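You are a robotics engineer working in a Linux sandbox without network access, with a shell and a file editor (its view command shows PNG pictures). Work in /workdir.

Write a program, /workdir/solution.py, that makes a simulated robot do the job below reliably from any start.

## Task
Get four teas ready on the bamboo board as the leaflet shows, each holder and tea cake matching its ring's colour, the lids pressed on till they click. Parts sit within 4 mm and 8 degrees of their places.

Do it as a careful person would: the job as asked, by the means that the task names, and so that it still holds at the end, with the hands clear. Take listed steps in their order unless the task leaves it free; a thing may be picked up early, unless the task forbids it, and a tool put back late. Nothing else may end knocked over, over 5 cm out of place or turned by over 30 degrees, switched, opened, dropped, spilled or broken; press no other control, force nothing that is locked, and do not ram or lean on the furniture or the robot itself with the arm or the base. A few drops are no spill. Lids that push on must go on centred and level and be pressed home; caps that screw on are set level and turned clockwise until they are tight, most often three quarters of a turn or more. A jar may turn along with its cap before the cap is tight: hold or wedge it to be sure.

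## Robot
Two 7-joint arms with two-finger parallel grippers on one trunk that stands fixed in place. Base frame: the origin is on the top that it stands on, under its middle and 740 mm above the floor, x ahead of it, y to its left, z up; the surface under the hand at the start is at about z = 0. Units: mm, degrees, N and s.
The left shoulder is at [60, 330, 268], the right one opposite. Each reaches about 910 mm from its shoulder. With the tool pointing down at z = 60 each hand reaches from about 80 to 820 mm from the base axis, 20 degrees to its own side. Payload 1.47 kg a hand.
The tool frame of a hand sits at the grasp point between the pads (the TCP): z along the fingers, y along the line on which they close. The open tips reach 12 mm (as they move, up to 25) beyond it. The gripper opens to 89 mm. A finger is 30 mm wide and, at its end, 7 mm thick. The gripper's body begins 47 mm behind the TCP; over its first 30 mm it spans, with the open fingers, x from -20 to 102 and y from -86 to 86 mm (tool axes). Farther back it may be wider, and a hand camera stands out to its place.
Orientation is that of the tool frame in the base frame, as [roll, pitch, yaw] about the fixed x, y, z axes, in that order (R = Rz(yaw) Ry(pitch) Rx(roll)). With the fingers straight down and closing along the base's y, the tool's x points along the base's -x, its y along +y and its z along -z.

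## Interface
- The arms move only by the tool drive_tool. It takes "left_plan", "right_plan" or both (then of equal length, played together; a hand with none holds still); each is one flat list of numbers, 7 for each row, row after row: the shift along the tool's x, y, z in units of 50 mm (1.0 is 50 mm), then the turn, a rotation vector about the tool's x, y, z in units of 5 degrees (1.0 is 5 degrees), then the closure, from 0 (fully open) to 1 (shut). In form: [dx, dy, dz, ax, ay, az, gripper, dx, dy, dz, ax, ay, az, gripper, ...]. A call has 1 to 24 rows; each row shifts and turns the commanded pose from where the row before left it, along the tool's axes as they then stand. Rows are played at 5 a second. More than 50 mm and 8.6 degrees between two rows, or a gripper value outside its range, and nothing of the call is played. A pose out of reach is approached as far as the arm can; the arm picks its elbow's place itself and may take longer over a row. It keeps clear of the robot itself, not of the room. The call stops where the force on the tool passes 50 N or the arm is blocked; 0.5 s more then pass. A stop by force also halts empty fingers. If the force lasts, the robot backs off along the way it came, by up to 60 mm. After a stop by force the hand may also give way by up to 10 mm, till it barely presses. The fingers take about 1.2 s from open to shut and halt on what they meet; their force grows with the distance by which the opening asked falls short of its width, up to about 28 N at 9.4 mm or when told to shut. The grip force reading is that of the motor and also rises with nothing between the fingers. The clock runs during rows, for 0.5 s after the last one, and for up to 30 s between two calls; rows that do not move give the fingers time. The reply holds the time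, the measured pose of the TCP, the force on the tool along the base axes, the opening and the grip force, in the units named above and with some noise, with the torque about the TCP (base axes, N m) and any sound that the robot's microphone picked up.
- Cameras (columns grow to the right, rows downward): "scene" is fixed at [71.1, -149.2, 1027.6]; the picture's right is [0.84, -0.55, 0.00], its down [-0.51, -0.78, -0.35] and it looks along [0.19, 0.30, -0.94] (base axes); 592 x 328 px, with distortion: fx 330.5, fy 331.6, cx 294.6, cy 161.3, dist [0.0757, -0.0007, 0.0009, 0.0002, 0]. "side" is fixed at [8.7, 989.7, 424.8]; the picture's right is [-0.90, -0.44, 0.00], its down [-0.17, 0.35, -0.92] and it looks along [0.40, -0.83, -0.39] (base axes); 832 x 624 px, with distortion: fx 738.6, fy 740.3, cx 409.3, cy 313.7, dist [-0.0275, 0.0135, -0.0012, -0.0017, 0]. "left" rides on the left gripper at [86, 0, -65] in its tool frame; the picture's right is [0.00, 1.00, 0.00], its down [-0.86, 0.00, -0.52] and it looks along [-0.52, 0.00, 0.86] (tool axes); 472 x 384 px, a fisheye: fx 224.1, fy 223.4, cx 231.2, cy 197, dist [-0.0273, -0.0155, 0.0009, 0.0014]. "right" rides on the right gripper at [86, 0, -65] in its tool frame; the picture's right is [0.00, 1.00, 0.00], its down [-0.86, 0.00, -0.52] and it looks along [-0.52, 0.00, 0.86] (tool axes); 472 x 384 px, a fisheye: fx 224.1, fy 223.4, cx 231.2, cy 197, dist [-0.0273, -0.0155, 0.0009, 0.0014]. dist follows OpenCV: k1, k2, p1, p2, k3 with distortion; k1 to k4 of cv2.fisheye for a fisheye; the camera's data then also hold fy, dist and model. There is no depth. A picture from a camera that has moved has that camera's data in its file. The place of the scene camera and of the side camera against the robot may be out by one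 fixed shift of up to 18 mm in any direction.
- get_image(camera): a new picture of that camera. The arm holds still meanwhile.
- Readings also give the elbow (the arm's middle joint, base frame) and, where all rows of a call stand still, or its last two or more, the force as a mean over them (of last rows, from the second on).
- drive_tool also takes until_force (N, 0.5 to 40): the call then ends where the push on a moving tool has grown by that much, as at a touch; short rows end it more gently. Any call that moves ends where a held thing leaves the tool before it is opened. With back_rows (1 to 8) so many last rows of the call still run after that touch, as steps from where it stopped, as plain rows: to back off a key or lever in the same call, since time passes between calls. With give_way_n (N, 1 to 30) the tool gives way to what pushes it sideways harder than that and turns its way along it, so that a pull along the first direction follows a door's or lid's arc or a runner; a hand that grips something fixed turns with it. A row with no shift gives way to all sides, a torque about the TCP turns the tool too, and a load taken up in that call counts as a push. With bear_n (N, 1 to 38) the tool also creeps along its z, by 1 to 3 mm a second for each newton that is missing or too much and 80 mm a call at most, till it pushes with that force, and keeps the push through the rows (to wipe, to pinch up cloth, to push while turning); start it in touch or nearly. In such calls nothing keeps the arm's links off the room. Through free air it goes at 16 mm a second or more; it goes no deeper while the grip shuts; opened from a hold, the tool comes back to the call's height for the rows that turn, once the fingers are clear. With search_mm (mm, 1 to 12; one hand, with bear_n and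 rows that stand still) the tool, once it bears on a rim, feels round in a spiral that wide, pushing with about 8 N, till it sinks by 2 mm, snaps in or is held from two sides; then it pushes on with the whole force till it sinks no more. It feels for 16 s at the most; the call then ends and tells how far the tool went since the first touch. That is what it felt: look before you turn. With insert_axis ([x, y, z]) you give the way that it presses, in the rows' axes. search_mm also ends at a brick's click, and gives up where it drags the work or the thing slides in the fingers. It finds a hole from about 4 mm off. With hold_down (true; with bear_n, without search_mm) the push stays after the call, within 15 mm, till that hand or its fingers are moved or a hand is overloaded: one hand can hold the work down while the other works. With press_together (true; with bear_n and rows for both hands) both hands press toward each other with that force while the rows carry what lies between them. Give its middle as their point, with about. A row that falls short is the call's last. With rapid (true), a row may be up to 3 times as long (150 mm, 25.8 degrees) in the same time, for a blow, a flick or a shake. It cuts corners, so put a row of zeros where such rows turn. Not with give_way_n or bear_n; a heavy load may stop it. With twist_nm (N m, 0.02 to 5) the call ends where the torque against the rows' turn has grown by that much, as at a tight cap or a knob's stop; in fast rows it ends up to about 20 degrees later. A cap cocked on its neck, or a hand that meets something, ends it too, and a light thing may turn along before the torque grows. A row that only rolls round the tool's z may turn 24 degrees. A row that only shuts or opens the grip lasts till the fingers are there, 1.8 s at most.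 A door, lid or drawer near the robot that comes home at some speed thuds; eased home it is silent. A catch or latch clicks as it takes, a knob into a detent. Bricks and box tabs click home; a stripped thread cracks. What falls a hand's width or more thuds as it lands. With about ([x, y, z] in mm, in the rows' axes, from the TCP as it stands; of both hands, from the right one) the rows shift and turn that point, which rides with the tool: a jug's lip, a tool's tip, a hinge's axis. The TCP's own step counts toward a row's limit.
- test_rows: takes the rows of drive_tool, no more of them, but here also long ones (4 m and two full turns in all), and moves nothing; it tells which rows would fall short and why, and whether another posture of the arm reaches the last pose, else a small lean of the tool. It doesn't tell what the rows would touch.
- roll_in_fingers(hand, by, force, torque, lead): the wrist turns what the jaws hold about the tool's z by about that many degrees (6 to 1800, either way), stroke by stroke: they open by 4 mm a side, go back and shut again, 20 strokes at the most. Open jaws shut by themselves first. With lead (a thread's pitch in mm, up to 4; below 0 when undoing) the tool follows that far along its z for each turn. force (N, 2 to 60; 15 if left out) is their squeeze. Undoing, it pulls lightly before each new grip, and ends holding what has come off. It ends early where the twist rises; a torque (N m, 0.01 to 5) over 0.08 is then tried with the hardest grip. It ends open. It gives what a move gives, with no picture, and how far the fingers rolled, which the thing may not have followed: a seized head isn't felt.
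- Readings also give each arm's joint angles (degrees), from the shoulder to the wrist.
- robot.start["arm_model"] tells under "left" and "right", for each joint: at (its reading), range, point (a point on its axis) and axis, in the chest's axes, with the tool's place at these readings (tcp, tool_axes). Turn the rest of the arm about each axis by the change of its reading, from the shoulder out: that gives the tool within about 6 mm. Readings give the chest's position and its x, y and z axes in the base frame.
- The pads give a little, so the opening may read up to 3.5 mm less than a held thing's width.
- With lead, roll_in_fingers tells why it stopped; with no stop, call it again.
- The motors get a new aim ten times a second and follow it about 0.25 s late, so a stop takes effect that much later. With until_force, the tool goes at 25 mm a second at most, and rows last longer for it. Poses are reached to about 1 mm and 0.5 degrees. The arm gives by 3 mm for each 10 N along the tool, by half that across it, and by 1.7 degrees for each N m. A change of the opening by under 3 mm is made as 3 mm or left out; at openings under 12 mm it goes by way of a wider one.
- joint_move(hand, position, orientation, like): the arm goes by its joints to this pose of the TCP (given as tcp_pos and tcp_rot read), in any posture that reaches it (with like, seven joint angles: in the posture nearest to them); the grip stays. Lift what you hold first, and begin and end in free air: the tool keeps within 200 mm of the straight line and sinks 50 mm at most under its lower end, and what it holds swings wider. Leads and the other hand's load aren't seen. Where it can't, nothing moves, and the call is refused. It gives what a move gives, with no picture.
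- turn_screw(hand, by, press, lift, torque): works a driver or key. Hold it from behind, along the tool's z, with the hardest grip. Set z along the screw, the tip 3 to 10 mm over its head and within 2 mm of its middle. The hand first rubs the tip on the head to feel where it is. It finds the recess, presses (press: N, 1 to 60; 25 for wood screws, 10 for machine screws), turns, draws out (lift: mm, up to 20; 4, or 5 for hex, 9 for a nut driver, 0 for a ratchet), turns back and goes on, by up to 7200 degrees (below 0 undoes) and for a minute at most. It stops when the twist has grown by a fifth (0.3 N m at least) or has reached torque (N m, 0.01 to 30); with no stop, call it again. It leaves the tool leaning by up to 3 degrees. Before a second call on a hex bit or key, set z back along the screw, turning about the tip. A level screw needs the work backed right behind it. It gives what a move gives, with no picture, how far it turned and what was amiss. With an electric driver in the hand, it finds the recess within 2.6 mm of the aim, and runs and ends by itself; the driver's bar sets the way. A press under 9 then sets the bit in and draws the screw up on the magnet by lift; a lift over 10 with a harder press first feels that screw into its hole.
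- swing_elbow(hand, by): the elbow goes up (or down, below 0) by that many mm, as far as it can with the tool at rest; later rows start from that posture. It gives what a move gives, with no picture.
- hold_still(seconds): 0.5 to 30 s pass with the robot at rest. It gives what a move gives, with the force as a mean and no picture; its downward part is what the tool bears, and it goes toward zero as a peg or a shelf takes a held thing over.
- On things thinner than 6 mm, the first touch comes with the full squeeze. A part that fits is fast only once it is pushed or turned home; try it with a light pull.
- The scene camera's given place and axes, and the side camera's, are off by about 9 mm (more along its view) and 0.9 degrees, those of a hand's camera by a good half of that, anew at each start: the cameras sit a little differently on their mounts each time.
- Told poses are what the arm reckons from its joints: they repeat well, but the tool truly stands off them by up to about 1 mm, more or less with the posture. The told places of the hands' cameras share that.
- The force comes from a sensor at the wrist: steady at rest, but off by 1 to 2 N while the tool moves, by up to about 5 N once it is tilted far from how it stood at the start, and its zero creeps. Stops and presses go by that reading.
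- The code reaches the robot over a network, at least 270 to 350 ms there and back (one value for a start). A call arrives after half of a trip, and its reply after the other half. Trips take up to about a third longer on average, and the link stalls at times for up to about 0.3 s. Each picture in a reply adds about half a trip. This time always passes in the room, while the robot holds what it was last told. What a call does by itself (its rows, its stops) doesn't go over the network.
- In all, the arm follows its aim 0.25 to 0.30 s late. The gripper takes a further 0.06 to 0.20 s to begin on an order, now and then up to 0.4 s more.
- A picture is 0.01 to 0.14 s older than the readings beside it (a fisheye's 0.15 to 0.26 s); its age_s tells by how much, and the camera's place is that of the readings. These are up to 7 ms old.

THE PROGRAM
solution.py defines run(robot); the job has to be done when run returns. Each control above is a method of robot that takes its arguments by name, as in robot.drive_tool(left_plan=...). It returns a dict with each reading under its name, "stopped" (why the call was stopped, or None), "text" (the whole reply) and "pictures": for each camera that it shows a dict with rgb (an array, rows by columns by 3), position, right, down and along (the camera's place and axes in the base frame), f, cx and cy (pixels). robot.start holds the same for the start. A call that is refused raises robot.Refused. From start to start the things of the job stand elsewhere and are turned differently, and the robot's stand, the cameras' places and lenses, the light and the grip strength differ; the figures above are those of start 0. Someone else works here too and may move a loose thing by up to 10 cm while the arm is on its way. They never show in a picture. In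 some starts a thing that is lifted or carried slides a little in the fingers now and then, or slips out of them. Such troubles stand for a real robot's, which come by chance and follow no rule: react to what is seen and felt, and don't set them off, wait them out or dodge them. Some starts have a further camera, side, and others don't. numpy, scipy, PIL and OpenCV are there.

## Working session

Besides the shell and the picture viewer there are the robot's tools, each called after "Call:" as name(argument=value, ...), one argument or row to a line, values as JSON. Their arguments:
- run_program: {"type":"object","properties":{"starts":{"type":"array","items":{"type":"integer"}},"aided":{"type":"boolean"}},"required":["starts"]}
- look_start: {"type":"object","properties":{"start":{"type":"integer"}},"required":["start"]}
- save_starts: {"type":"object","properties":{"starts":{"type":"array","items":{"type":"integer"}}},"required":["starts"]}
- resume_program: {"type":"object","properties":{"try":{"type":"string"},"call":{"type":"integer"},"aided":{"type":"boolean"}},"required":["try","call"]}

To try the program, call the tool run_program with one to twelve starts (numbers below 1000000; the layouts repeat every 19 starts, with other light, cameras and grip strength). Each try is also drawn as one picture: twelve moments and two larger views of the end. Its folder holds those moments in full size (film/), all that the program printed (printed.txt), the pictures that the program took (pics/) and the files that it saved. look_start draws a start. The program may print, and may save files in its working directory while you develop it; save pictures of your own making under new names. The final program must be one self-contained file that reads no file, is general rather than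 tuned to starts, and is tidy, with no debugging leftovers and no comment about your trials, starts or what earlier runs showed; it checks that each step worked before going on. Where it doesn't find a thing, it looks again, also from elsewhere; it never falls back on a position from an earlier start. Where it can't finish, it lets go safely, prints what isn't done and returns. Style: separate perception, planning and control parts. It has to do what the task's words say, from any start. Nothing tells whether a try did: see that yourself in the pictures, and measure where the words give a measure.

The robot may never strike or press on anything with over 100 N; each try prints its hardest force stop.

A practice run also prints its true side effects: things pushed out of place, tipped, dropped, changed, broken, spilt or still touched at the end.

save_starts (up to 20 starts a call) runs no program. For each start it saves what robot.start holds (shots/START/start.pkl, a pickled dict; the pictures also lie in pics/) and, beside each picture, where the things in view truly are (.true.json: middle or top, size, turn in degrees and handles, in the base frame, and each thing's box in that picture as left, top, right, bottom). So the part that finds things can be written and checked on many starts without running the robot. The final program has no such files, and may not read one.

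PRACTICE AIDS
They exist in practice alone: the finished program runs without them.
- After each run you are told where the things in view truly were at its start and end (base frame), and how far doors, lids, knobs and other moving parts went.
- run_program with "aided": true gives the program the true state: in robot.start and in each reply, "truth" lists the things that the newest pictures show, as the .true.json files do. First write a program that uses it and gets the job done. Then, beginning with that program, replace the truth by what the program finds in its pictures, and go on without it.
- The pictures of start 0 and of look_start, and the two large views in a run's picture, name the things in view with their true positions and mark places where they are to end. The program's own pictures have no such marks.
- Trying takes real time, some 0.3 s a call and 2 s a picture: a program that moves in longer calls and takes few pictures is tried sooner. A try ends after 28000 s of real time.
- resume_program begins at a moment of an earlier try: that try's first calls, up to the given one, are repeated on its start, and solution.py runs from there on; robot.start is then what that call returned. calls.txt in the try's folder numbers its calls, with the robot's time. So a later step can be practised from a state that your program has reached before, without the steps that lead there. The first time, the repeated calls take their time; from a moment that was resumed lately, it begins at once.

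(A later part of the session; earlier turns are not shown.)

```bash
cd /workdir && cat src/f_job.py; cat dev/tap.py
```

```text
# =================================================================================================
# The job
# =================================================================================================

ENTRY = {'holder': 18.0, 'cup': 46.0, 'cake': 43.0, 'lid': 12.0}    # pause so far above the seat
MOST_SETBACKS = 6


class Job:
    def __init__(self, robot):
        self.arms = [Arm(robot, 'right'), Arm(robot, 'left')]
        self.arm = None         # the one at work; the other is parked
        self.scene = Scene()
        self.transfer = None    # the plan for the part in the hand
        self.hold = None        # that part, in the tool frame

    # ---- getting to know the table ----------------------------------------------------------

    def park(self, arm):
        arm.go(Pose.of((330, 560 * arm.side, 260), 90 * arm.side))

    def use(self, arm):
        if arm is not self.arm:
            for other in self.arms:
                if other is not arm:
                    self.park(other)
            self.arm = arm

    def look_from(self, pose):
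        self.arm.go(pose)
        return self.arm.look()

    def locate_board(self):
        for y in (20, 160, -120):
            view = self.look_from(Pose.of((300, y, 260), 90 * self.arm.side))
            board = find_board(view, least=0.3)
            if board:
                return board
        raise Setback('the board is not to be seen')

    def calibrate_camera(self):
        """Finds how the camera sits on the hand, from views of the board all round."""
        arm, board = self.arm, self.scene.board or self.locate_board()
        views = []
        for wrist, across, z in ((-110, -45, 130), (0, 0, 200), (0, 50, 130), (110, 45, 130)):
            turn = azimuth(board.centre - arm.shoulder) - wrist * arm.side
            place = at_height(board.centre + across * heading(turn + 90), z)
            views.append(self.look_from(Pose.of(place, turn)))
        correction, board = calibrate(views, board)
        if correction is None:
            raise Setback('the views of the board disagree')
        arm.correction, self.scene.board = correction, board

    def survey(self):
        """Looks over the working arm's half of the table."""
        side, middle = self.arm.side, self.scene.board.centre[1]
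        for place, turn in (((320, middle + 330 * side, 260), 90 * side),
                            ((230, middle + 170 * side, 220), 0)):
            self.scene.update(self.look_from(Pose.of(place, turn)))

    # ---- taking a part ----------------------------------------------------------------------

    def nearest_arm(self, part):
        return min(self.arms, key=lambda arm: apart(arm.shoulder, part.base))

    def next_pair(self, kind):
        """The loose part of that kind and the ring that are handiest now."""
        scene = self.scene
        pairs = [(part, ring) for ring in RING_AT if (kind, ring) not in scene.placed
                 for part in scene.supply(kind, ring)]
        if not pairs:
            raise Setback(f'a {kind} is not to be seen')
        return min(pairs, key=lambda pair: apart(pair[0].base, scene.board.ring(pair[1]))
                   + 1000 * (self.nearest_arm(pair[0]) is not self.arm))

    def plan(self, part, ring):
        shoulders = [arm.shoulder for arm in self.arms]
        for arm in sorted(self.arms, key=lambda arm: apart(arm.shoulder, part.base)):
            self.use(arm)
            refused = []
            for transfer in transfers(self.scene, part, ring, arm.shoulder, shoulders):
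                if any(transfer.resembles(other) for other in refused):
                    continue
                way = arm.route_to(transfer.grasp) + way_on(arm.shoulder, self.scene, transfer)
                if arm.reaches(way, GRIP[part.kind].wide):
                    return transfer
                refused.append(transfer)
        raise Setback(f'no hand can take the {part}')

    def approach(self, kind):
        """Brings a hand over a part that it has just seen there, and gives the plan for it."""
        looked_at = None
        for _ in range(5):
            transfer = self.plan(*self.next_pair(kind))
            self.arm.gap_asked = GRIP[kind].wide
            self.arm.go(transfer.grasp.at_height(TRAVEL_Z))
            if looked_at is not None and apart(looked_at, transfer.part.base) < 20:
                return transfer
            looked_at = transfer.part.base
            self.scene.update(self.arm.look())
        raise Setback(f'the {kind} does not stay where it was seen')

    def take(self, transfer):
        """Takes the part and lifts it."""
        arm, scene, part = self.arm, self.scene, transfer.part
        grip = GRIP[part.kind]
        if arm.feel_to(transfer.grasp, force=5):
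            raise Setback(f'something is in the way to the {part}')
        arm.follow([transfer.grasp], within=1.2)
        view = arm.look()
        seen = fit_part(view, part, scene.parts(part), least_shown=0.2)
        if seen.match < 0.4 or apart(seen.base, part.base) > 6:
            raise Setback(f'the {part} is not between the fingers')
        self.transfer, self.hold = transfer, arm.pose.hold_of(with_turn(view, seen, within=20))
        self.hold.base[1] = 0
        scene.loose.remove(part)
        arm.grip(grip.shut)
        arm.follow([transfer.grasp.shifted(15 * UP)], pace=8)
        arm.follow([transfer.grasp.at_height(carry_height(self.hold))], pace=25)
        self.check_hold(arm.look())

    def check_hold(self, view):
        seen = fit_held(view, self.hold)
        if seen is None:
            raise Setback(f'the {self.hold} is not in the hand')
        self.hold = seen

    # ---- putting it in place ----------------------------------------------------------------

    def seat(self):
        return self.scene.seat(self.hold, self.transfer.ring, self.transfer.turn)

    def release_pose(self):
        return release_pose(self.hold, self.seat())

    def carry(self):
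        """Carries the part to just above its seat, measuring both on the way."""
        arm, scene, kind = self.arm, self.scene, self.hold.kind
        height = carry_height(self.hold)
        arm.go(beside(self.release_pose(), kind, height), height)
        view = arm.look()
        self.check_hold(view)
        hiding = [view.tool.carrying(self.hold)]
        found = scene.refit_board(view, hiding)
        if kind != 'holder':
            below = 'holder' if kind == 'cup' else 'cup'
            found = scene.refit_placed(view, below, self.transfer.ring, hiding)
        if not found:
            raise Setback(f'the place for the {self.hold} is not where it was')
        arm.follow([self.release_pose().at_height(height)])
        for _ in range(3):
            above = self.release_pose().shifted(ENTRY[kind] * UP)
            if arm.feel_to(above, force=5):
                raise Setback(f'something is in the way of the {self.hold}')
            arm.follow([above], within=0.9)
            if kind == 'lid':
                break
            self.check_hold(arm.look())
            if apart(self.release_pose().position, above.position) < 0.8:
                break

    def set_down(self):
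        arm, kind = self.arm, self.hold.kind
        goal = self.release_pose()
        if arm.feel_to(goal.shifted(4 * UP), force=4, pace=3):
            raise Setback(f'the {self.hold} does not go in')
        if kind == 'cake':
            arm.feel_to(goal, force=3, pace=1.5)
            arm.grip(29)
            arm.grip(14)
        else:
            arm.feel_to(goal.shifted(-UP), force=3, pace=1.2)
            if kind == 'lid':
                self.press_home()
            arm.grip(GRIP[kind].wide)
        self.scene.placed[kind, self.transfer.ring], self.hold = self.seat(), None
        arm.follow([goal.shifted(25 * UP)], pace=8)

    def press_home(self):
        """Presses down in steps, keeping the hand from wandering, till the lid clicks."""
        arm = self.arm
        arm.heard, start, idle = '', arm.pose, arm.force[2]
        for _ in range(16):
            drift = at_height(start.position - arm.pose.position, 0)
            arm.nudge(0.8 * drift - 2 * UP)
            if 'snap' in arm.heard or arm.force[2] - idle > 32:
                break
        arm.follow([start.at_height(arm.pose.position[2] + 0.5)])
        if 'snap' not in arm.heard:
            raise Setback('the lid does not click')

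    def check_placed(self, kind, ring):
        arm, scene = self.arm, self.scene
        over = Pose.of(at_height(scene.board.ring(ring), TRAVEL_Z), arm.aim.turn)
        view = self.look_from(beside(over, kind, TRAVEL_Z))
        scene.refit_board(view)
        if kind == 'cake':
            scene.refit_placed(view, 'cup', ring)
        if not scene.refit_placed(view, kind, ring):
            raise Setback(f'the {kind} at the {ring} ring is not in place')

    def centre_cake(self, ring):
        """Slides a cake that came to rest off the middle there, under the shut finger tips."""
        arm, scene = self.arm, self.scene
        for _ in range(4):
            cake, cup = scene.placed['cake', ring], scene.placed['cup', ring]
            middle = scene.board.ring(ring)
            if apart(cake.base, middle) < 2 and apart(cake.base, cup.base) < 2:
                return
            touch = Pose.of(cake.on_axis(cake.height + tip_reach(0)), arm.aim.turn)
            arm.grip(0)
            arm.go(touch.at_height(125), 125, within=1.2)
            arm.feel_to(touch.shifted(5 * UP), force=4)
            arm.feel_to(touch.shifted(-4 * UP), force=3, pace=1.2)
            shift = at_height(middle - cake.base, 0)
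            play = 1.4 * unit(at_height(cup.base - cake.base, 0))
            arm.follow([arm.aim.shifted(shift + play), arm.aim.shifted(shift)], pace=1.5)
            arm.follow([arm.aim.shifted(8 * UP), touch.at_height(125)], pace=8)
            self.check_placed('cake', ring)

    # ---- the whole --------------------------------------------------------------------------

    def recover(self):
        """Lifts the hand clear, sees whether it still holds anything, and looks round."""
        arm = self.arm
        arm.aim = arm.pose
        arm.follow([arm.aim.at_height(max(arm.aim.position[2], 170))], pace=15)
        if self.hold is not None:
            self.hold = fit_held(arm.look(), self.hold)
        if self.hold is None:
            arm.grip(OPEN)
            for arm in self.arms:
                self.use(arm)
                self.survey()

    def missing(self):
        return [(kind, ring) for kind in STEPS for ring in RING_AT
                if (kind, ring) not in self.scene.placed]

    def place_next(self):
        if self.hold is None:
            self.take(self.approach(self.missing()[0][0]))
        kind, ring = self.hold.kind, self.transfer.ring
        self.carry()
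        self.set_down()
        self.check_placed(kind, ring)
        if kind == 'cake':
            self.centre_cake(ring)

    def run(self):
        for arm in self.arms:
            self.use(arm)
            self.calibrate_camera()
            self.survey()
        setbacks = 0
        while self.missing():
            try:
                self.place_next()
            except Setback as setback:
                print(f'Setback: {setback}.')
                setbacks += 1
                if setbacks > MOST_SETBACKS:
                    break
                self.recover()
        self.park(self.arm)


def run(robot):
    Job(robot).run()
import pickle, traceback
np.set_printoptions(precision=1,suppress=True,linewidth=200)
LOG=open('log.txt','w')
def log(*a): print(*a,file=LOG,flush=True)
class Tap:
    """records every picture with readings and truth"""
    def __init__(s,robot): s.r=robot; s.n=0; s.last=robot.start; s.truth=None; s.job=None; s.seen=[]
    def __getattr__(s,k): return getattr(s.r,k)
    def drive_tool(s,**kw):
        s.last=L=s.r.drive_tool(**kw); h='left' if 'left_plan' in kw else 'right'
        if L['stopped'] or L.get('heard') or 'until_force' in kw or len(kw[h+'_plan'])<=28 or s.job.hold is not None:
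            log('      drive',h,len(kw[h+'_plan'])//7,{k:v for k,v in kw.items() if 'plan' not in k} or '',L[h+'_tcp_pos'],'F',L[h+'_contact_force'],'gap',L[h+'_finger_gap'],L[h+'_finger_force'],'t',L['time'],(L['stopped'] or '')[:110],L.get('heard') or '')
        if L.get('truth'): s.watch(L['truth'])
        return L
    def watch(s,truth):
        now=[(t['name'],np.array(t['centre'],float),t['tilt']) for t in truth]
        for n,c,tl in now:
            old=[np.linalg.norm(c-o) for m,o in s.seen if m==n]
            if not old or min(old)>3:
                s.seen.append((n,c))
                if old and not (s.job.hold is not None and s.job.hold.kind in n): log('      MOVED',n,c,'tilt',tl,'by',round(min(old)))
    def test_rows(s,**kw):
        r=s.r.test_rows(**kw)
        if 'every row is in reach' not in r['text']: log('      test',r['text'][:230].replace('\n',' '))
        return r
    def get_image(s,camera):
        r=s.r.get_image(camera=camera); s.truth=r.get('truth'); s.watch(s.truth or [])
        arm=[a for a in s.job.arms if a.name==camera]
        pickle.dump(dict(pic=r['pictures'][camera],hand=camera,hold=s.job.hold and vars(s.job.hold),corr=arm and arm[0].correction,stack=list(STACK),scene=pickle.dumps(dump_scene(s.job.scene)),last={k:v for k,v in s.last.items() if k not in('pictures','truth')},truth=s.truth),open(f'v{s.n:03d}_{camera}_{STACK[-1] if STACK else ""}.pkl','wb'))
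        log('      pic',s.n,*([s.last[camera+'_tcp_pos'],r['pictures'][camera]['position']-arm[0].pose.position-arm[0].pose.axes@CAMERA_AT] if arm else [])); s.n+=1
        return r
def dump_scene(sc): return dict(board=sc.board and vars(sc.board),loose=[vars(p) for p in sc.loose],placed={k:vars(p) for k,p in sc.placed.items()})
STACK=[]; TAP=None
def true_of(p):
    best=None
    for t in TAP.truth or []:
        if p.kind in t['name'] and t['name'].startswith(p.colour) and ('guest' in t['name'])==(p.kind=='cup'):
            c=np.array(t['centre'],float)
            if p.kind=='holder': c-=12*heading(t['yaw'])
            e=p.on_axis(p.height/2)-c
            if best is None or np.linalg.norm(e)<np.linalg.norm(best[0]): best=(e,t)
    if best is None or np.linalg.norm(best[0])>60: return ''
    e,t=best
    return f' err {e} tilt {t["tilt"]}'+(f' dturn {wrap(p.turn-t["yaw"]):.1f}' if p.kind=='holder' else '')
def show(p): return f'{p} {p.base} turn {p.turn:.0f} tilt {p.tilt:.1f} match {p.match:.2f}'+true_of(p)
def traced(cls,name,after=None):
    f=getattr(cls,name)
    def g(self,*a,**k):
        if not after: log('  '*len(STACK)+name,*[x for x in a if isinstance(x,(str,Part))],f't={TAP.last["time"]}')
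        if name not in('look_from','use'): STACK.append(name)
        try: r=f(self,*a,**k)
        except Setback as e: log('   SETBACK in',name,e); raise
        finally:
            if name not in('look_from','use'): STACK.pop()
        if after: after(self,r,*a)
        return r
    setattr(cls,name,g)
_run=run
def run(robot):
    global TAP
    TAP=Tap(robot); init=Job.__init__
    def new(self,robot): init(self,robot); TAP.job=self
    Job.__init__=new
    AFTER=dict(plan=lambda j,t,*a: log('    plan',j.arm.name,show(t.part),t.ring,f'turn {t.grasp.turn:.0f} lean {t.grasp.lean[1]:.0f} -> {wrap(t.turn-t.part.turn+t.grasp.turn):.0f}'),
       check_hold=lambda j,r,v: log('    hold',j.hold.base,show(v.tool.carrying(j.hold))),
       check_placed=lambda j,r,k,ring: log('    placed',show(j.scene.placed[k,ring]),'off ring',(j.scene.placed[k,ring].base-j.scene.board.ring(ring))[:2]),
       calibrate_camera=lambda j,r: log('    calibrated',j.arm.name,np.round(j.arm.correction,2).tolist(),j.scene.board),
       survey=lambda j,*r: [log('    loose',show(p)) for p in j.scene.loose])
    for n,f in list(vars(Job).items()):
        if callable(f) and not n.startswith('_') and n not in ('run','nearest_arm','next_pair','release_pose','seat','missing','place_next','look_from','use','park'): traced(Job,n,AFTER.get(n))
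    traced(Scene,'refit_placed',lambda s,r,v,k,ring,*a: log('    refit',r,show(s.placed[k,ring])) if (k,ring) in s.placed else 0)
    traced(Scene,'refit_board',lambda s,r,*a: log('    board',r,s.board.centre,round(s.board.turn,1)))
    try: _run(TAP)
    except Exception: print(traceback.format_exc()[-300:]); log(traceback.format_exc())
```

```bash
cd /workdir && ls dev runs; cat dev/lab.py dev/t15.py dev/e2.py; nproc; free -g
```

```text
dev:
base.py
build.py
cal0.py
cam.py
col.py
collect.py
core.py
e1.py
e2.py
lab.py
mont.py
t1.py
t10.py
t11.py
t12.py
t13.py
t14.py
t15.py
t2.py
t3.py
t4.py
t5.py
t6.py
t7.py
t8.py
t9.py
tap.py

runs:
002_start2
003_start2
004_start2
005_start2
006_start2
007_start2
008_start2
009_start2
010_start2
011_start0
011_start12
011_start5
011_start9
012_start2
013_start0
013_start12
013_start16
013_start2
013_start5
013_start9
014_start0
014_start2
014_start9
015_start0
015_start2
import sys,pickle,glob,time,os; sys.path.insert(0,'/workdir/dev')
import core
from core import *
np.set_printoptions(precision=2,suppress=True,linewidth=200)
def load(f):
    d=pickle.load(open(f,'rb')); d.setdefault('hand','left' if 'left' in f else 'right'); d['file']=f; return d
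def tool(d):
    h=d['hand']; return Pose(np.array(d['last'][h+'_tcp_pos'],float),Rotation.from_euler('xyz',d['last'][h+'_tcp_rot'],degrees=True).as_matrix())
def view(d,corr=np.zeros(6)): return View(d['pic'],tool(d),d['last'][d['hand']+'_finger_gap'],corr)
def truth_parts(tr,off=12):
    out=[]
    for t in tr:
        n=t['name']; c=np.array(t['centre'],float)
        kind='holder' if 'holder' in n else 'cake' if 'cake' in n else 'lid' if 'lid' in n else 'cup' if 'guest cup' in n else None
        if not kind: continue
        if kind=='holder': c=c-off*heading(t['yaw'])
        p=Part(kind,n.split()[0],at_height(c,t['foot_top_z'][0]),turned(t["yaw"]*UP),match=1.0); p.true_tilt=t['tilt']; out.append(p)
    return out
def truth_board(tr):
    for t in tr:
        if 'board' in t['name']: return Board(at_height(t['centre'],18),t['yaw'])
def calib(run,h):
    D=[load(f) for f in sorted(glob.glob(f'{run}/v*_{h}_cal*.pkl')+glob.glob(f'{run}/v*_{h}_first.pkl'))]
    V=[view(d) for d in D]
    return calibrate(V,truth_board(D[0]['truth'])),truth_board(D[0]['truth'])
def draw(v,rgb,parts,scale=3,gain=1.5,others=None):
    im=cv2.resize(np.clip(rgb[:,:,::-1]*float(gain),0,255).astype(np.uint8),None,fx=scale,fy=scale,interpolation=cv2.INTER_CUBIC)
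    for p in parts:
        pts,n,off,sh=part_edges(v,p,1.5,[q for q in (others or parts) if q is not p])
        for (u,w),o in zip((v.project(pts)[0]+.5)*scale-.5,off):
            cv2.circle(im,(int(round(u)),int(round(w))),1,(255,0,255) if np.isfinite(o) else (0,0,255),-1)
    return im
def crop(v,im,p,scale,size=480):
    u=(v.project(p.on_axis(p.height/2))[0]*scale).astype(int)+size
    return cv2.copyMakeBorder(im,size,size,size,size,0)[u[1]-size//2:u[1]+size//2,u[0]-size//2:u[0]+size//2]
def sheet(ims,cols,out='/tmp/m.png'):
    ims=list(ims)
    while len(ims)%cols: ims.append(ims[0]*0)
    cv2.imwrite(out,np.vstack([np.hstack(ims[i:i+cols]) for i in range(0,len(ims),cols)]))
from lab import *
# t15 rundir:n ... : overlays the program's hold (or truth) on tapped pictures
ims=[]
for a in sys.argv[1:]:
    if ':' in a: r,a=a.split(':')
    d=load(glob.glob(f'runs/{r}/v{int(a):03d}*')[0]); v=view(d,d['corr'])
    P=[v.tool.carrying(Part(**d['hold']))] if d.get('hold') else [q for q in truth_parts(d['truth'] or []) if apart(q.base,v.tool.position)<30]
    im=draw(v,d['pic']['rgb'],P,2,1.2)[200:760,220:720]; cv2.putText(im,d['file'].split('/')[-1][:-4]+f" gap {d['last'][d['hand']+'_finger_gap']}",(3,14),0,.5,(0,255,255),1); ims.append(im)
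sheet(ims,min(4,len(ims)))
import pickle
np.set_printoptions(precision=1,suppress=True,linewidth=200)
LOG=open('log.txt','w')
def log(*a): print(*a,file=LOG,flush=True)
def run(robot):
    job=Job(robot); arm=job.arms[0]; job.use(arm)
    def cup(tr,near): return min((t for t in tr if 'guest' in t['name']),key=lambda t:apart(t['centre'],near))
    c=np.array(min((t for t in robot.start['truth'] if 'guest' in t['name']),key=lambda t:abs(t['centre'][1]+170))['centre'],float)
    n=0
    for asked,over in ((65,21),(63,21),(61,21),(58,21),(55,21),(50,21),(65,12),(61,12),(58,12),(55,12),(61,21),(58,21),(55,21),(45,21)):
        g=Pose.of((c[0],c[1],76+20.4-over),0)
        arm.gap_asked=84; arm.go(g.at_height(150)); t=cup(robot.get_image(camera='right')['truth'],c); c=np.array(t['centre'],float)
        if t['tilt']>10: log('tipped'); break
        g=Pose.of((c[0],c[1],76+20.4-over),0)
        arm.follow([g.at_height(150),g],pace=20,within=1.2); arm.grip(asked)
        def st(tag):
            t=cup(arm.reply['truth'],arm.pose.position)
            log('  ',tag,'gap',arm.gap,arm.reading('finger_force'),'rel',np.array(t['centre'])-arm.pose.position,'tilt',t['tilt'],'yaw',t['yaw'],arm.reply['time'],(arm.reply['stopped'] or '')[:60],arm.reply.get('heard') or '')
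        log('asked',asked,'over',over); st('grip')
        for tag,goal,pace in (('lift',g.shifted(15*UP),8),('up',g.shifted(40*UP),25),('out',g.shifted((-100,0,40)),45),('back',g.shifted(40*UP),45),('out',g.shifted((-100,0,40)),45),('back',g.shifted(40*UP),45)):
            for _ in range(4):
                if not arm.play(arm.rows([goal],asked,pace)+arm.rest(1)): arm.aim=goal; st(tag); break
                st(tag)
        r=robot.get_image(camera='right'); pickle.dump(dict(pic=r['pictures']['right'],hand='right',corr=np.zeros(6),last={k:v for k,v in arm.reply.items() if k not in('pictures','truth')},truth=r['truth']),open(f'v{n:03d}_right.pkl','wb')); n+=1
        low=cup(r['truth'],arm.pose.position)['foot_top_z'][0]
        arm.follow([arm.aim.shifted((4.5-low)*UP)] ,pace=8) if low>6 else 0; arm.grip(84); arm.follow([g.at_height(150)])
2
               total        used        free      shared  buff/cache   available
Mem:               3           0           3           0           0           3
Swap:              0           0           0
```

View /workdir/start0/pics/000_side.png

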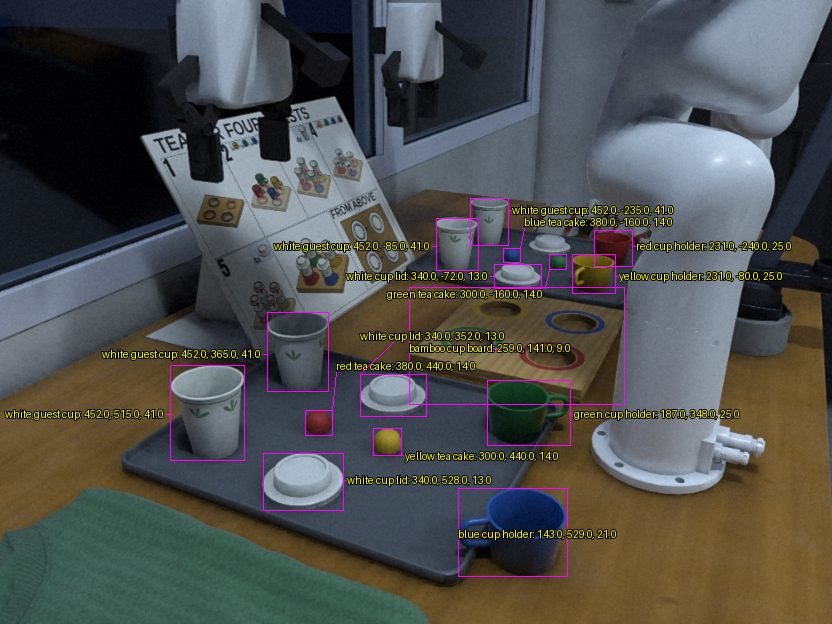

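```bash
cd /workdir && ls runs/014_start9 | head -30; ls runs/014_start9/* | wc -l; grep -v "drive\|pic " runs/014_start9/log.txt | cut -c1-200 | head -150
```

```text
calls.txt
film
film.png
log.txt
pics
printed.txt
solution.py
v000_right_locate_board.pkl
v001_right_calibrate_camera.pkl
v002_right_calibrate_camera.pkl
v003_right_calibrate_camera.pkl
v004_right_calibrate_camera.pkl
v005_right_survey.pkl
v006_right_survey.pkl
v007_left_calibrate_camera.pkl
v008_left_calibrate_camera.pkl
v009_left_calibrate_camera.pkl
v010_left_calibrate_camera.pkl
v011_left_survey.pkl
v012_left_survey.pkl
v013_left_approach.pkl
v014_left_take.pkl
v015_left_take.pkl
v016_left_carry.pkl
v017_left_carry.pkl
v018_left_check_placed.pkl
v019_left_approach.pkl
v020_left_take.pkl
v021_left_take.pkl
v022_left_carry.pkl
377
      MOVED white guest cup [432. 269.  41.] tilt 0 by 150
      MOVED white guest cup [ 443. -181.   41.] tilt 0 by 450
      MOVED white guest cup [ 447. -331.   41.] tilt 0 by 150
      MOVED white cup lid [320. 253.  13.] tilt 0 by 176
      MOVED white cup lid [ 331. -171.   13.] tilt 0 by 424
  locate_board t=9.3
    calibrated right [2.05, 0.6, 4.27, 0.57, -0.44, -0.02] Board(centre=array([283. ,  36.2,  18. ]), turn=np.float64(-90.2237323071465))
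    loose white cup [ 446.5 -330.7    4. ] turn 0 tilt 0.0 match 0.88 err [-0.5  0.3 -0.1] tilt 0
    loose white cup [ 442.2 -180.6    4. ] turn 0 tilt 0.0 match 0.82 err [-0.8  0.4 -0.1] tilt 0
    loose yellow holder [ 218.9 -193.5    4. ] turn 77 tilt 0.0 match 0.99 err [-0.2  0.2 -0. ] tilt 0 dturn 1.0
    loose red holder [ 222.2 -329.9    4. ] turn -73 tilt 0.0 match 0.79 err [-0.5 -0.4  0. ] tilt 0 dturn 0.8
    loose white lid [ 330.1 -170.4    4. ] turn 0 tilt 0.0 match 1.00 err [-0.9  0.6  0.2] tilt 0
    loose white lid [ 334.7 -345.7    4. ] turn 0 tilt 0.0 match 1.00
    loose green cake [ 292.5 -259.4    4. ] turn 0 tilt 0.0 match 1.00 err [-0.5  0.6 -0.2] tilt 0
    loose blue cake [ 372.5 -257.5    4. ] turn 0 tilt 0.0 match 1.00 err [-0.5  0.5 -0.2] tilt 0
    calibrated left [-0.04, -2.53, 12.27, -0.2, -0.18, 0.35] Board(centre=array([283.7,  36. ,  18. ]), turn=np.float64(-90.47128868433037))
    loose white cup [ 446.5 -330.7    4. ] turn 0 tilt 0.0 match 0.88 err [-0.5  0.3 -0.1] tilt 0
    loose white cup [ 442.2 -180.6    4. ] turn 0 tilt 0.0 match 0.82 err [-0.8  0.4 -0.1] tilt 0
    loose yellow holder [ 218.9 -193.5    4. ] turn 77 tilt 0.0 match 0.99 err [-0.2  0.2 -0. ] tilt 0 dturn 1.0
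    loose red holder [ 222.2 -329.9    4. ] turn -73 tilt 0.0 match 0.79 err [-0.5 -0.4  0. ] tilt 0 dturn 0.8
    loose white lid [ 330.1 -170.4    4. ] turn 0 tilt 0.0 match 1.00 err [-0.9  0.6  0.2] tilt 0
    loose white lid [ 334.7 -345.7    4. ] turn 0 tilt 0.0 match 1.00
    loose green cake [ 292.5 -259.4    4. ] turn 0 tilt 0.0 match 1.00 err [-0.5  0.6 -0.2] tilt 0
    loose blue cake [ 372.5 -257.5    4. ] turn 0 tilt 0.0 match 1.00 err [-0.5  0.5 -0.2] tilt 0
    loose white cup [428.1 419.2   4. ] turn 0 tilt 0.0 match 0.76 err [ 0.1  0.2 -0.1] tilt 0
    loose white cup [431.6 269.1   4. ] turn 0 tilt 0.0 match 0.84 err [-0.4  0.1 -0.1] tilt 0
    loose green holder [177.6 251.2   4. ] turn -114 tilt 0.0 match 1.00 err [ 0.7  0.2 -0. ] tilt 0 dturn -0.3
    loose blue holder [179.1 357.2   4. ] turn 121 tilt 0.0 match 0.98 err [0.1 0.6 0. ] tilt 0 dturn 0.7
    loose white lid [320.3 253.5   4. ] turn 0 tilt 0.0 match 1.00 err [0.3 0.5 0.2] tilt 0
    loose white lid [315.5 429.7   4. ] turn 0 tilt 0.0 match 1.00 err [-0.5  0.7  0.2] tilt 0
    loose yellow cake [278.2 340.3   4. ] turn 0 tilt 0.0 match 0.92 err [ 0.2  0.3 -0.2] tilt 0
    loose red cake [358.  342.6   4. ] turn 0 tilt 0.0 match 1.00 err [-0.   0.6 -0.2] tilt 0
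approach holder t=92.4
    plan left green holder [177.6 251.2   4. ] turn -114 tilt 0.0 match 1.00 err [ 0.7  0.2 -0. ] tilt 0 dturn -0.3 green turn -80 lean 20 -> -56
    plan left green holder [177.1 250.9   4. ] turn -114 tilt 0.0 match 0.99 err [ 0.2 -0.1 -0. ] tilt 0 dturn -0.1 green turn -80 lean 20 -> -56
take t=105.9
    hold [12.3 -0.  47.8] green holder [176.3 252.5 100.8] turn -112 tilt 0.0 match 0.89 err [ 0.4  1.6 -0.2] tilt 0 dturn 2.5
carry t=118.8
    hold [12.3 -0.  47.8] green holder [336.   91.7 100.5] turn -90 tilt 0.1 match 0.78 err [-0.4  0.7  0.5] tilt 0 dturn 1.8
    board True [283.5  36.2  18. ] -90.5
    hold [12.3 -0.  47.8] green holder [335.6  91.6  25.8] turn -91 tilt 0.1 match 0.75 err [-0.8  0.6  0.8] tilt 0 dturn 0.9
set_down t=129.7
    board True [283.5  35.9  18. ] -90.5
    refit True green holder [336.6  90.5   8. ] turn -92 tilt 0.0 match 0.89 err [ 0.2 -0.5 -0. ] tilt 0 dturn 0.0
    placed green holder [336.6  90.5   8. ] turn -92 tilt 0.0 match 0.89 err [ 0.2 -0.5 -0. ] tilt 0 dturn 0.0 off ring [ 0.6 -1. ]
approach holder t=140.4
      test left hand would fall short: row 5, 6 (row 5: the arm would meet the robot's body; short by 58.0 mm and 0.0 degrees; another posture of the arm reaches the last pose)
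      test left hand would fall short: row 5, 6 (row 5: the arm would meet the robot's body; short by 70.0 mm and 0.0 degrees; another posture of the arm reaches the last pose)
      test left hand would fall short: row 4, 5, 6 (row 4: the arm would meet the robot's body; short by 3.0 mm and 0.0 degrees; another posture of the arm reaches the last pose)
      test left hand would fall short: row 4, 5, 6 (row 4: the arm would meet the robot's body; short by 8.0 mm and 0.0 degrees; another posture of the arm reaches the last pose)
      test left hand would fall short: row 4, 5, 6, 9, 10, 11, 12 (row 4: the arm would meet the robot's body; short by 3.0 mm and 0.0 degrees; another posture of the arm reaches the last pose)
      test left hand would fall short: row 4, 5, 6 (row 4: the arm would meet the robot's body; short by 5.0 mm and 0.0 degrees; another posture of the arm reaches the last pose)
    plan left blue holder [178.8 357.3   4. ] turn 122 tilt 0.0 match 0.97 err [-0.2  0.7 -0. ] tilt 0 dturn 1.5 blue turn -10 lean 20 -> 138
      test left hand would fall short: row 6 (row 6: the arm would meet the robot's body; short by 48.0 mm and 0.0 degrees; another posture of the arm reaches the last pose)
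      test left hand would fall short: row 6, 7 (row 6: the arm would meet the robot's body; short by 73.0 mm and 0.0 degrees; another posture of the arm reaches the last pose)
      test left hand would fall short: row 4, 5, 6 (row 4: the arm would meet the robot's body; short by 3.0 mm and 0.0 degrees; another posture of the arm reaches the last pose)
      test left hand would fall short: row 5, 6, 7 (row 5: the arm would meet the robot's body; short by 8.0 mm and 0.0 degrees; another posture of the arm reaches the last pose)
      test left hand would fall short: row 4, 5, 6, 9, 10, 11, 12 (row 4: the arm would meet the robot's body; short by 3.0 mm and 0.0 degrees; another posture of the arm reaches the last pose)
      test left hand would fall short: row 5, 6 (row 5: the arm would meet the robot's body; short by 77.0 mm and 0.0 degrees; another posture of the arm reaches the last pose)
    plan left blue holder [178.3 357.1   4. ] turn 119 tilt 0.0 match 0.90 err [-0.7  0.5 -0. ] tilt 0 dturn -0.8 blue turn -10 lean 20 -> 140
take t=155.8
    hold [13.2  0.  46.6] blue holder [177.5 357.1 101. ] turn 119 tilt 0.1 match 0.70 err [-0.5  0.4  1. ] tilt 0 dturn -1.2
carry t=170.3
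    hold [13.2  0.  46.6] blue holder [230.6 -19.7 101.3] turn -90 tilt 0.2 match 0.79 err [ 0.8 -1.7  0.3] tilt 0 dturn 3.6
    board True [283.9  35.8  18. ] -90.5
    hold [13.2  0.  46.6] blue holder [231.5 -19.9  26.2] turn -90 tilt 0.1 match 0.71 err [ 0.7 -0.9  0.2] tilt 0 dturn 3.6
set_down t=188.7
    board True [283.   35.8  18. ] -90.5
    refit True blue holder [229.8 -19.3   8. ] turn -94 tilt 0.0 match 0.80 err [-1.1 -0.3  0. ] tilt 0 dturn -0.5
    placed blue holder [229.8 -19.3   8. ] turn -94 tilt 0.0 match 0.80 err [-1.1 -0.3  0. ] tilt 0 dturn -0.5 off ring [-0.8  0.5]
approach holder t=199.6
    plan right yellow holder [ 218.9 -193.5    4. ] turn 77 tilt 0.0 match 0.99 err [-0.2  0.2 -0. ] tilt 0 dturn 1.0 yellow turn -70 lean 0 -> 122
    plan right yellow holder [ 218.4 -193.9    4. ] turn 77 tilt 0.0 match 0.98 err [-0.7 -0.3 -0. ] tilt 0 dturn 1.1 yellow turn -70 lean 0 -> 122
take t=221.7
    hold [-0.2 -0.  43.3] yellow holder [ 217.8 -194.4  106.8] turn 77 tilt 0.1 match 0.76 err [-0.3  0.3  0.8] tilt 0 dturn 1.4
carry t=236.4
    hold [-0.2  0.  43.3] yellow holder [333.9 -20.7 105.9] turn -91 tilt 0.3 match 0.70 err [-0.4  0.3  0.9] tilt 0 dturn 1.1
    board True [282.8  35.8  18. ] -90.2
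    hold [-0.2 -0.  43.3] yellow holder [334.5 -20.6  26.3] turn -90 tilt 0.3 match 0.75 err [-0.6  0.4  1.3] tilt 0 dturn 0.6
set_down t=252.7
    board True [283.2  36.   18. ] -90.2
    refit True yellow holder [334.8 -20.4   8. ] turn -92 tilt 0.0 match 0.98 err [-0.5 -0.4  0. ] tilt 0 dturn -0.7
    placed yellow holder [334.8 -20.4   8. ] turn -92 tilt 0.0 match 0.98 err [-0.5 -0.4  0. ] tilt 0 dturn -0.7 off ring [-0.2 -0.2]
approach holder t=263.0
    plan right red holder [ 221.9 -329.9    4. ] turn -73 tilt 0.0 match 1.00 err [-0.8 -0.4  0. ] tilt 0 dturn 0.8 red turn 130 lean -10 -> 113
    plan right red holder [ 221.9 -329.5    4. ] turn -73 tilt 0.0 match 0.98 err [-0.8 -0.   0. ] tilt 0 dturn 0.8 red turn 130 lean -10 -> 113
take t=275.1
    hold [-6.5 -0.  45.9] red holder [ 221.5 -329.9  104. ] turn -72 tilt 0.2 match 0.65 err [ 0.  -0.3  1. ] tilt 0 dturn 1.2
carry t=288.0
    hold [-6.5 -0.  45.9] red holder [231.2  91.2 102.8] turn -91 tilt 0.2 match 0.72 err [-1.2  0.3  0.8] tilt 0 dturn 1.4
    board True [282.8  36.4  18. ] -90.2
    hold [-6.5 -0.  45.9] red holder [231.6  92.6  25.4] turn -90 tilt 0.2 match 0.78 err [-0.6 -0.3  0.4] tilt 0 dturn 0.6
set_down t=300.7
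    board True [282.8  36.2  18. ] -90.3
    refit True red holder [231.4  92.2   8. ] turn -91 tilt 0.0 match 0.92 err [-0.8  0.2 -0. ] tilt 0 dturn 0.3
    placed red holder [231.4  92.2   8. ] turn -91 tilt 0.0 match 0.92 err [-0.8  0.2 -0. ] tilt 0 dturn 0.3 off ring [ 0.3 -0.3]
approach cup t=310.9
    plan right white cup [ 442.2 -180.6    4. ] turn 0 tilt 0.0 match 0.82 err [-0.8  0.4 -0.1] tilt 0 yellow turn 20 lean 0 -> 50
    plan right white cup [ 441.8 -180.8    4. ] turn 0 tilt 0.0 match 0.95 err [-1.2  0.2 -0.1] tilt 0 yellow turn 20 lean 0 -> 50
take t=320.9
    hold [-3.7 -1.2 73.4] white cup [ 438.3 -180.3   97.4] turn -0 tilt 0.6 match 0.54 err [-4.4  0.  -1.8] tilt 0
carry t=332.9
    hold [-3.7 -1.2 73.4] white cup [308.3 -50.7  99.4] turn 30 tilt 0.1 match 0.57 err [-3.6 -1.7 -2.7] tilt 1
    board True [282.7  36.2  18. ] -90.3
    refit True yellow holder [334.1 -20.3   8. ] turn -92 tilt 0.0 match 0.97 err [-1.1 -0.3  0. ] tilt 0 dturn -0.7
    hold [-5.5 -0.4 74.2] white cup [333.8 -21.7  56.3] turn 30 tilt 0.5 match 0.67 err [-4.1 -3.4 -2.8] tilt 1
    hold [-5.5 -0.4 74.2] white cup [333.9 -19.7  57.2] turn 30 tilt 0.1 match 0.68 err [-4.1 -2.7 -2.9] tilt 1
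set_down t=346.3
    board True [283.   35.9  18. ] -90.2
    refit True white cup [336.  -18.3  12. ] turn 30 tilt 0.0 match 0.99 err [-1.  -0.3 -0.1] tilt 0
    placed white cup [336.  -18.3  12. ] turn 30 tilt 0.0 match 0.99 err [-1.  -0.3 -0.1] tilt 0 off ring [1.2 2. ]
approach cup t=358.6
    plan right white cup [ 445.9 -331.3    4. ] turn 0 tilt 0.0 match 0.76 err [-1.1 -0.3 -0.1] tilt 0 blue turn 0 lean 0 -> 60
    plan right white cup [ 445.9 -330.2    4. ] turn 0 tilt 0.0 match 0.93 err [-1.1  0.8 -0.1] tilt 0 blue turn 0 lean 0 -> 60
take t=369.4
    hold [-1.2  0.  70.8] white cup [ 445.5 -329.7   99.4] turn -0 tilt 0.1 match 0.62 err [-0.5  0.4  0.3] tilt 0
carry t=383.4
    hold [-5.1 -0.4 73.4] white cup [207.9 -56.9  96.5] turn 60 tilt 1.0 match 0.62 err [-2.7 -3.4 -2.6] tilt 0
    board True [282.8  36.1  18. ] -90.2
    refit True blue holder [229.5 -19.3   8. ] turn -95 tilt 0.0 match 0.96 err [-1.3 -0.2 -0. ] tilt 0 dturn -1.0
    hold [-5.1 -0.4 73.4] white cup [230.  -18.8  57.4] turn 60 tilt 0.1 match 0.74 err [-3.  -3.8 -2.7] tilt 1
set_down t=393.8
    board True [282.9  36.2  18. ] -90.1
    refit True white cup [232.  -16.4  12. ] turn 60 tilt 0.0 match 0.95 err [-1.  -0.4 -0.1] tilt 0
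    placed white cup [232.  -16.4  12. ] turn 60 tilt 0.0 match 0.95 err [-1.  -0.4 -0.1] tilt 0 off ring [1.2 3.4]
approach cup t=405.6
    plan left white cup [431.6 269.1   4. ] turn 0 tilt 0.0 match 0.84 err [-0.4  0.1 -0.1] tilt 0 green turn -10 lean 0 -> -40
    plan left white cup [431.5 268.7   4. ] turn 0 tilt 0.0 match 0.91 err [-0.5 -0.3 -0.1] tilt 0 green turn -10 lean 0 -> -40
take t=421.4
   SETBACK in take the left arm stopped: stopped in row 1 (left hand): the held thing left the tool; the commanded pose is now the measured one
recover t=430.7
carry t=433.4
    hold [-2.6  1.  78.5] white cup [304.7 116.8  99.9] turn -30 tilt 0.3 match 0.52 err [-3.2  1.  -2.2] tilt 2
    board True [283.6  36.2  18. ] -90.3
    refit True green holder [336.4  90.6   8. ] turn -92 tilt 0.0 match 0.86 err [-0.  -0.4 -0. ] tilt 0 dturn 0.1
    hold [-2.6  1.  78.5] white cup [336.2  90.1  57.4] turn -30 tilt 0.3 match 0.64 err [-2.7  1.3 -1.7] tilt 2
set_down t=443.9
    board True [283.5  36.1  18. ] -90.4
    refit True white cup [337.2  89.6  12. ] turn -30 tilt 0.0 match 0.85 err [-0.8 -0.4 -0.1] tilt 0
    placed white cup [337.2  89.6  12. ] turn -30 tilt 0.0 match 0.85 err [-0.8 -0.4 -0.1] tilt 0 off ring [ 1.3 -2.1]
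approach cup t=455.9
    plan left white cup [427.9 419.3   4. ] turn 0 tilt 0.0 match 0.77 err [-0.1  0.3 -0.1] tilt 0 red turn 10 lean 0 -> -50
    plan left white cup [427.9 418.6   4. ] turn 0 tilt 0.0 match 0.86 err [-0.1 -0.4 -0.1] tilt 0 red turn 10 lean 0 -> -50
take t=466.4
    hold [-2.4 -0.1 70.8] white cup [425.  418.7  99. ] turn 0 tilt 0.9 match 0.59 err [-2.4 -0.3 -0.1] tilt 0
carry t=478.4
    hold [-2.4 -0.1 70.8] white cup [205.5 123.4  98.5] turn -60 tilt 0.2 match 0.71 err [-1.4  2.4 -0.6] tilt 1
    board True [283.4  36.5  18. ] -90.4
    refit True red holder [232.   92.5   8. ] turn -92 tilt 0.0 match 0.86 err [-0.2  0.5 -0. ] tilt 0 dturn -0.5
    hold [-2.4 -0.1 70.8] white cup [231.2  92.5  57.6] turn -60 tilt 0.2 match 0.70 err [-1.7  1.6 -0.5] tilt 1
```

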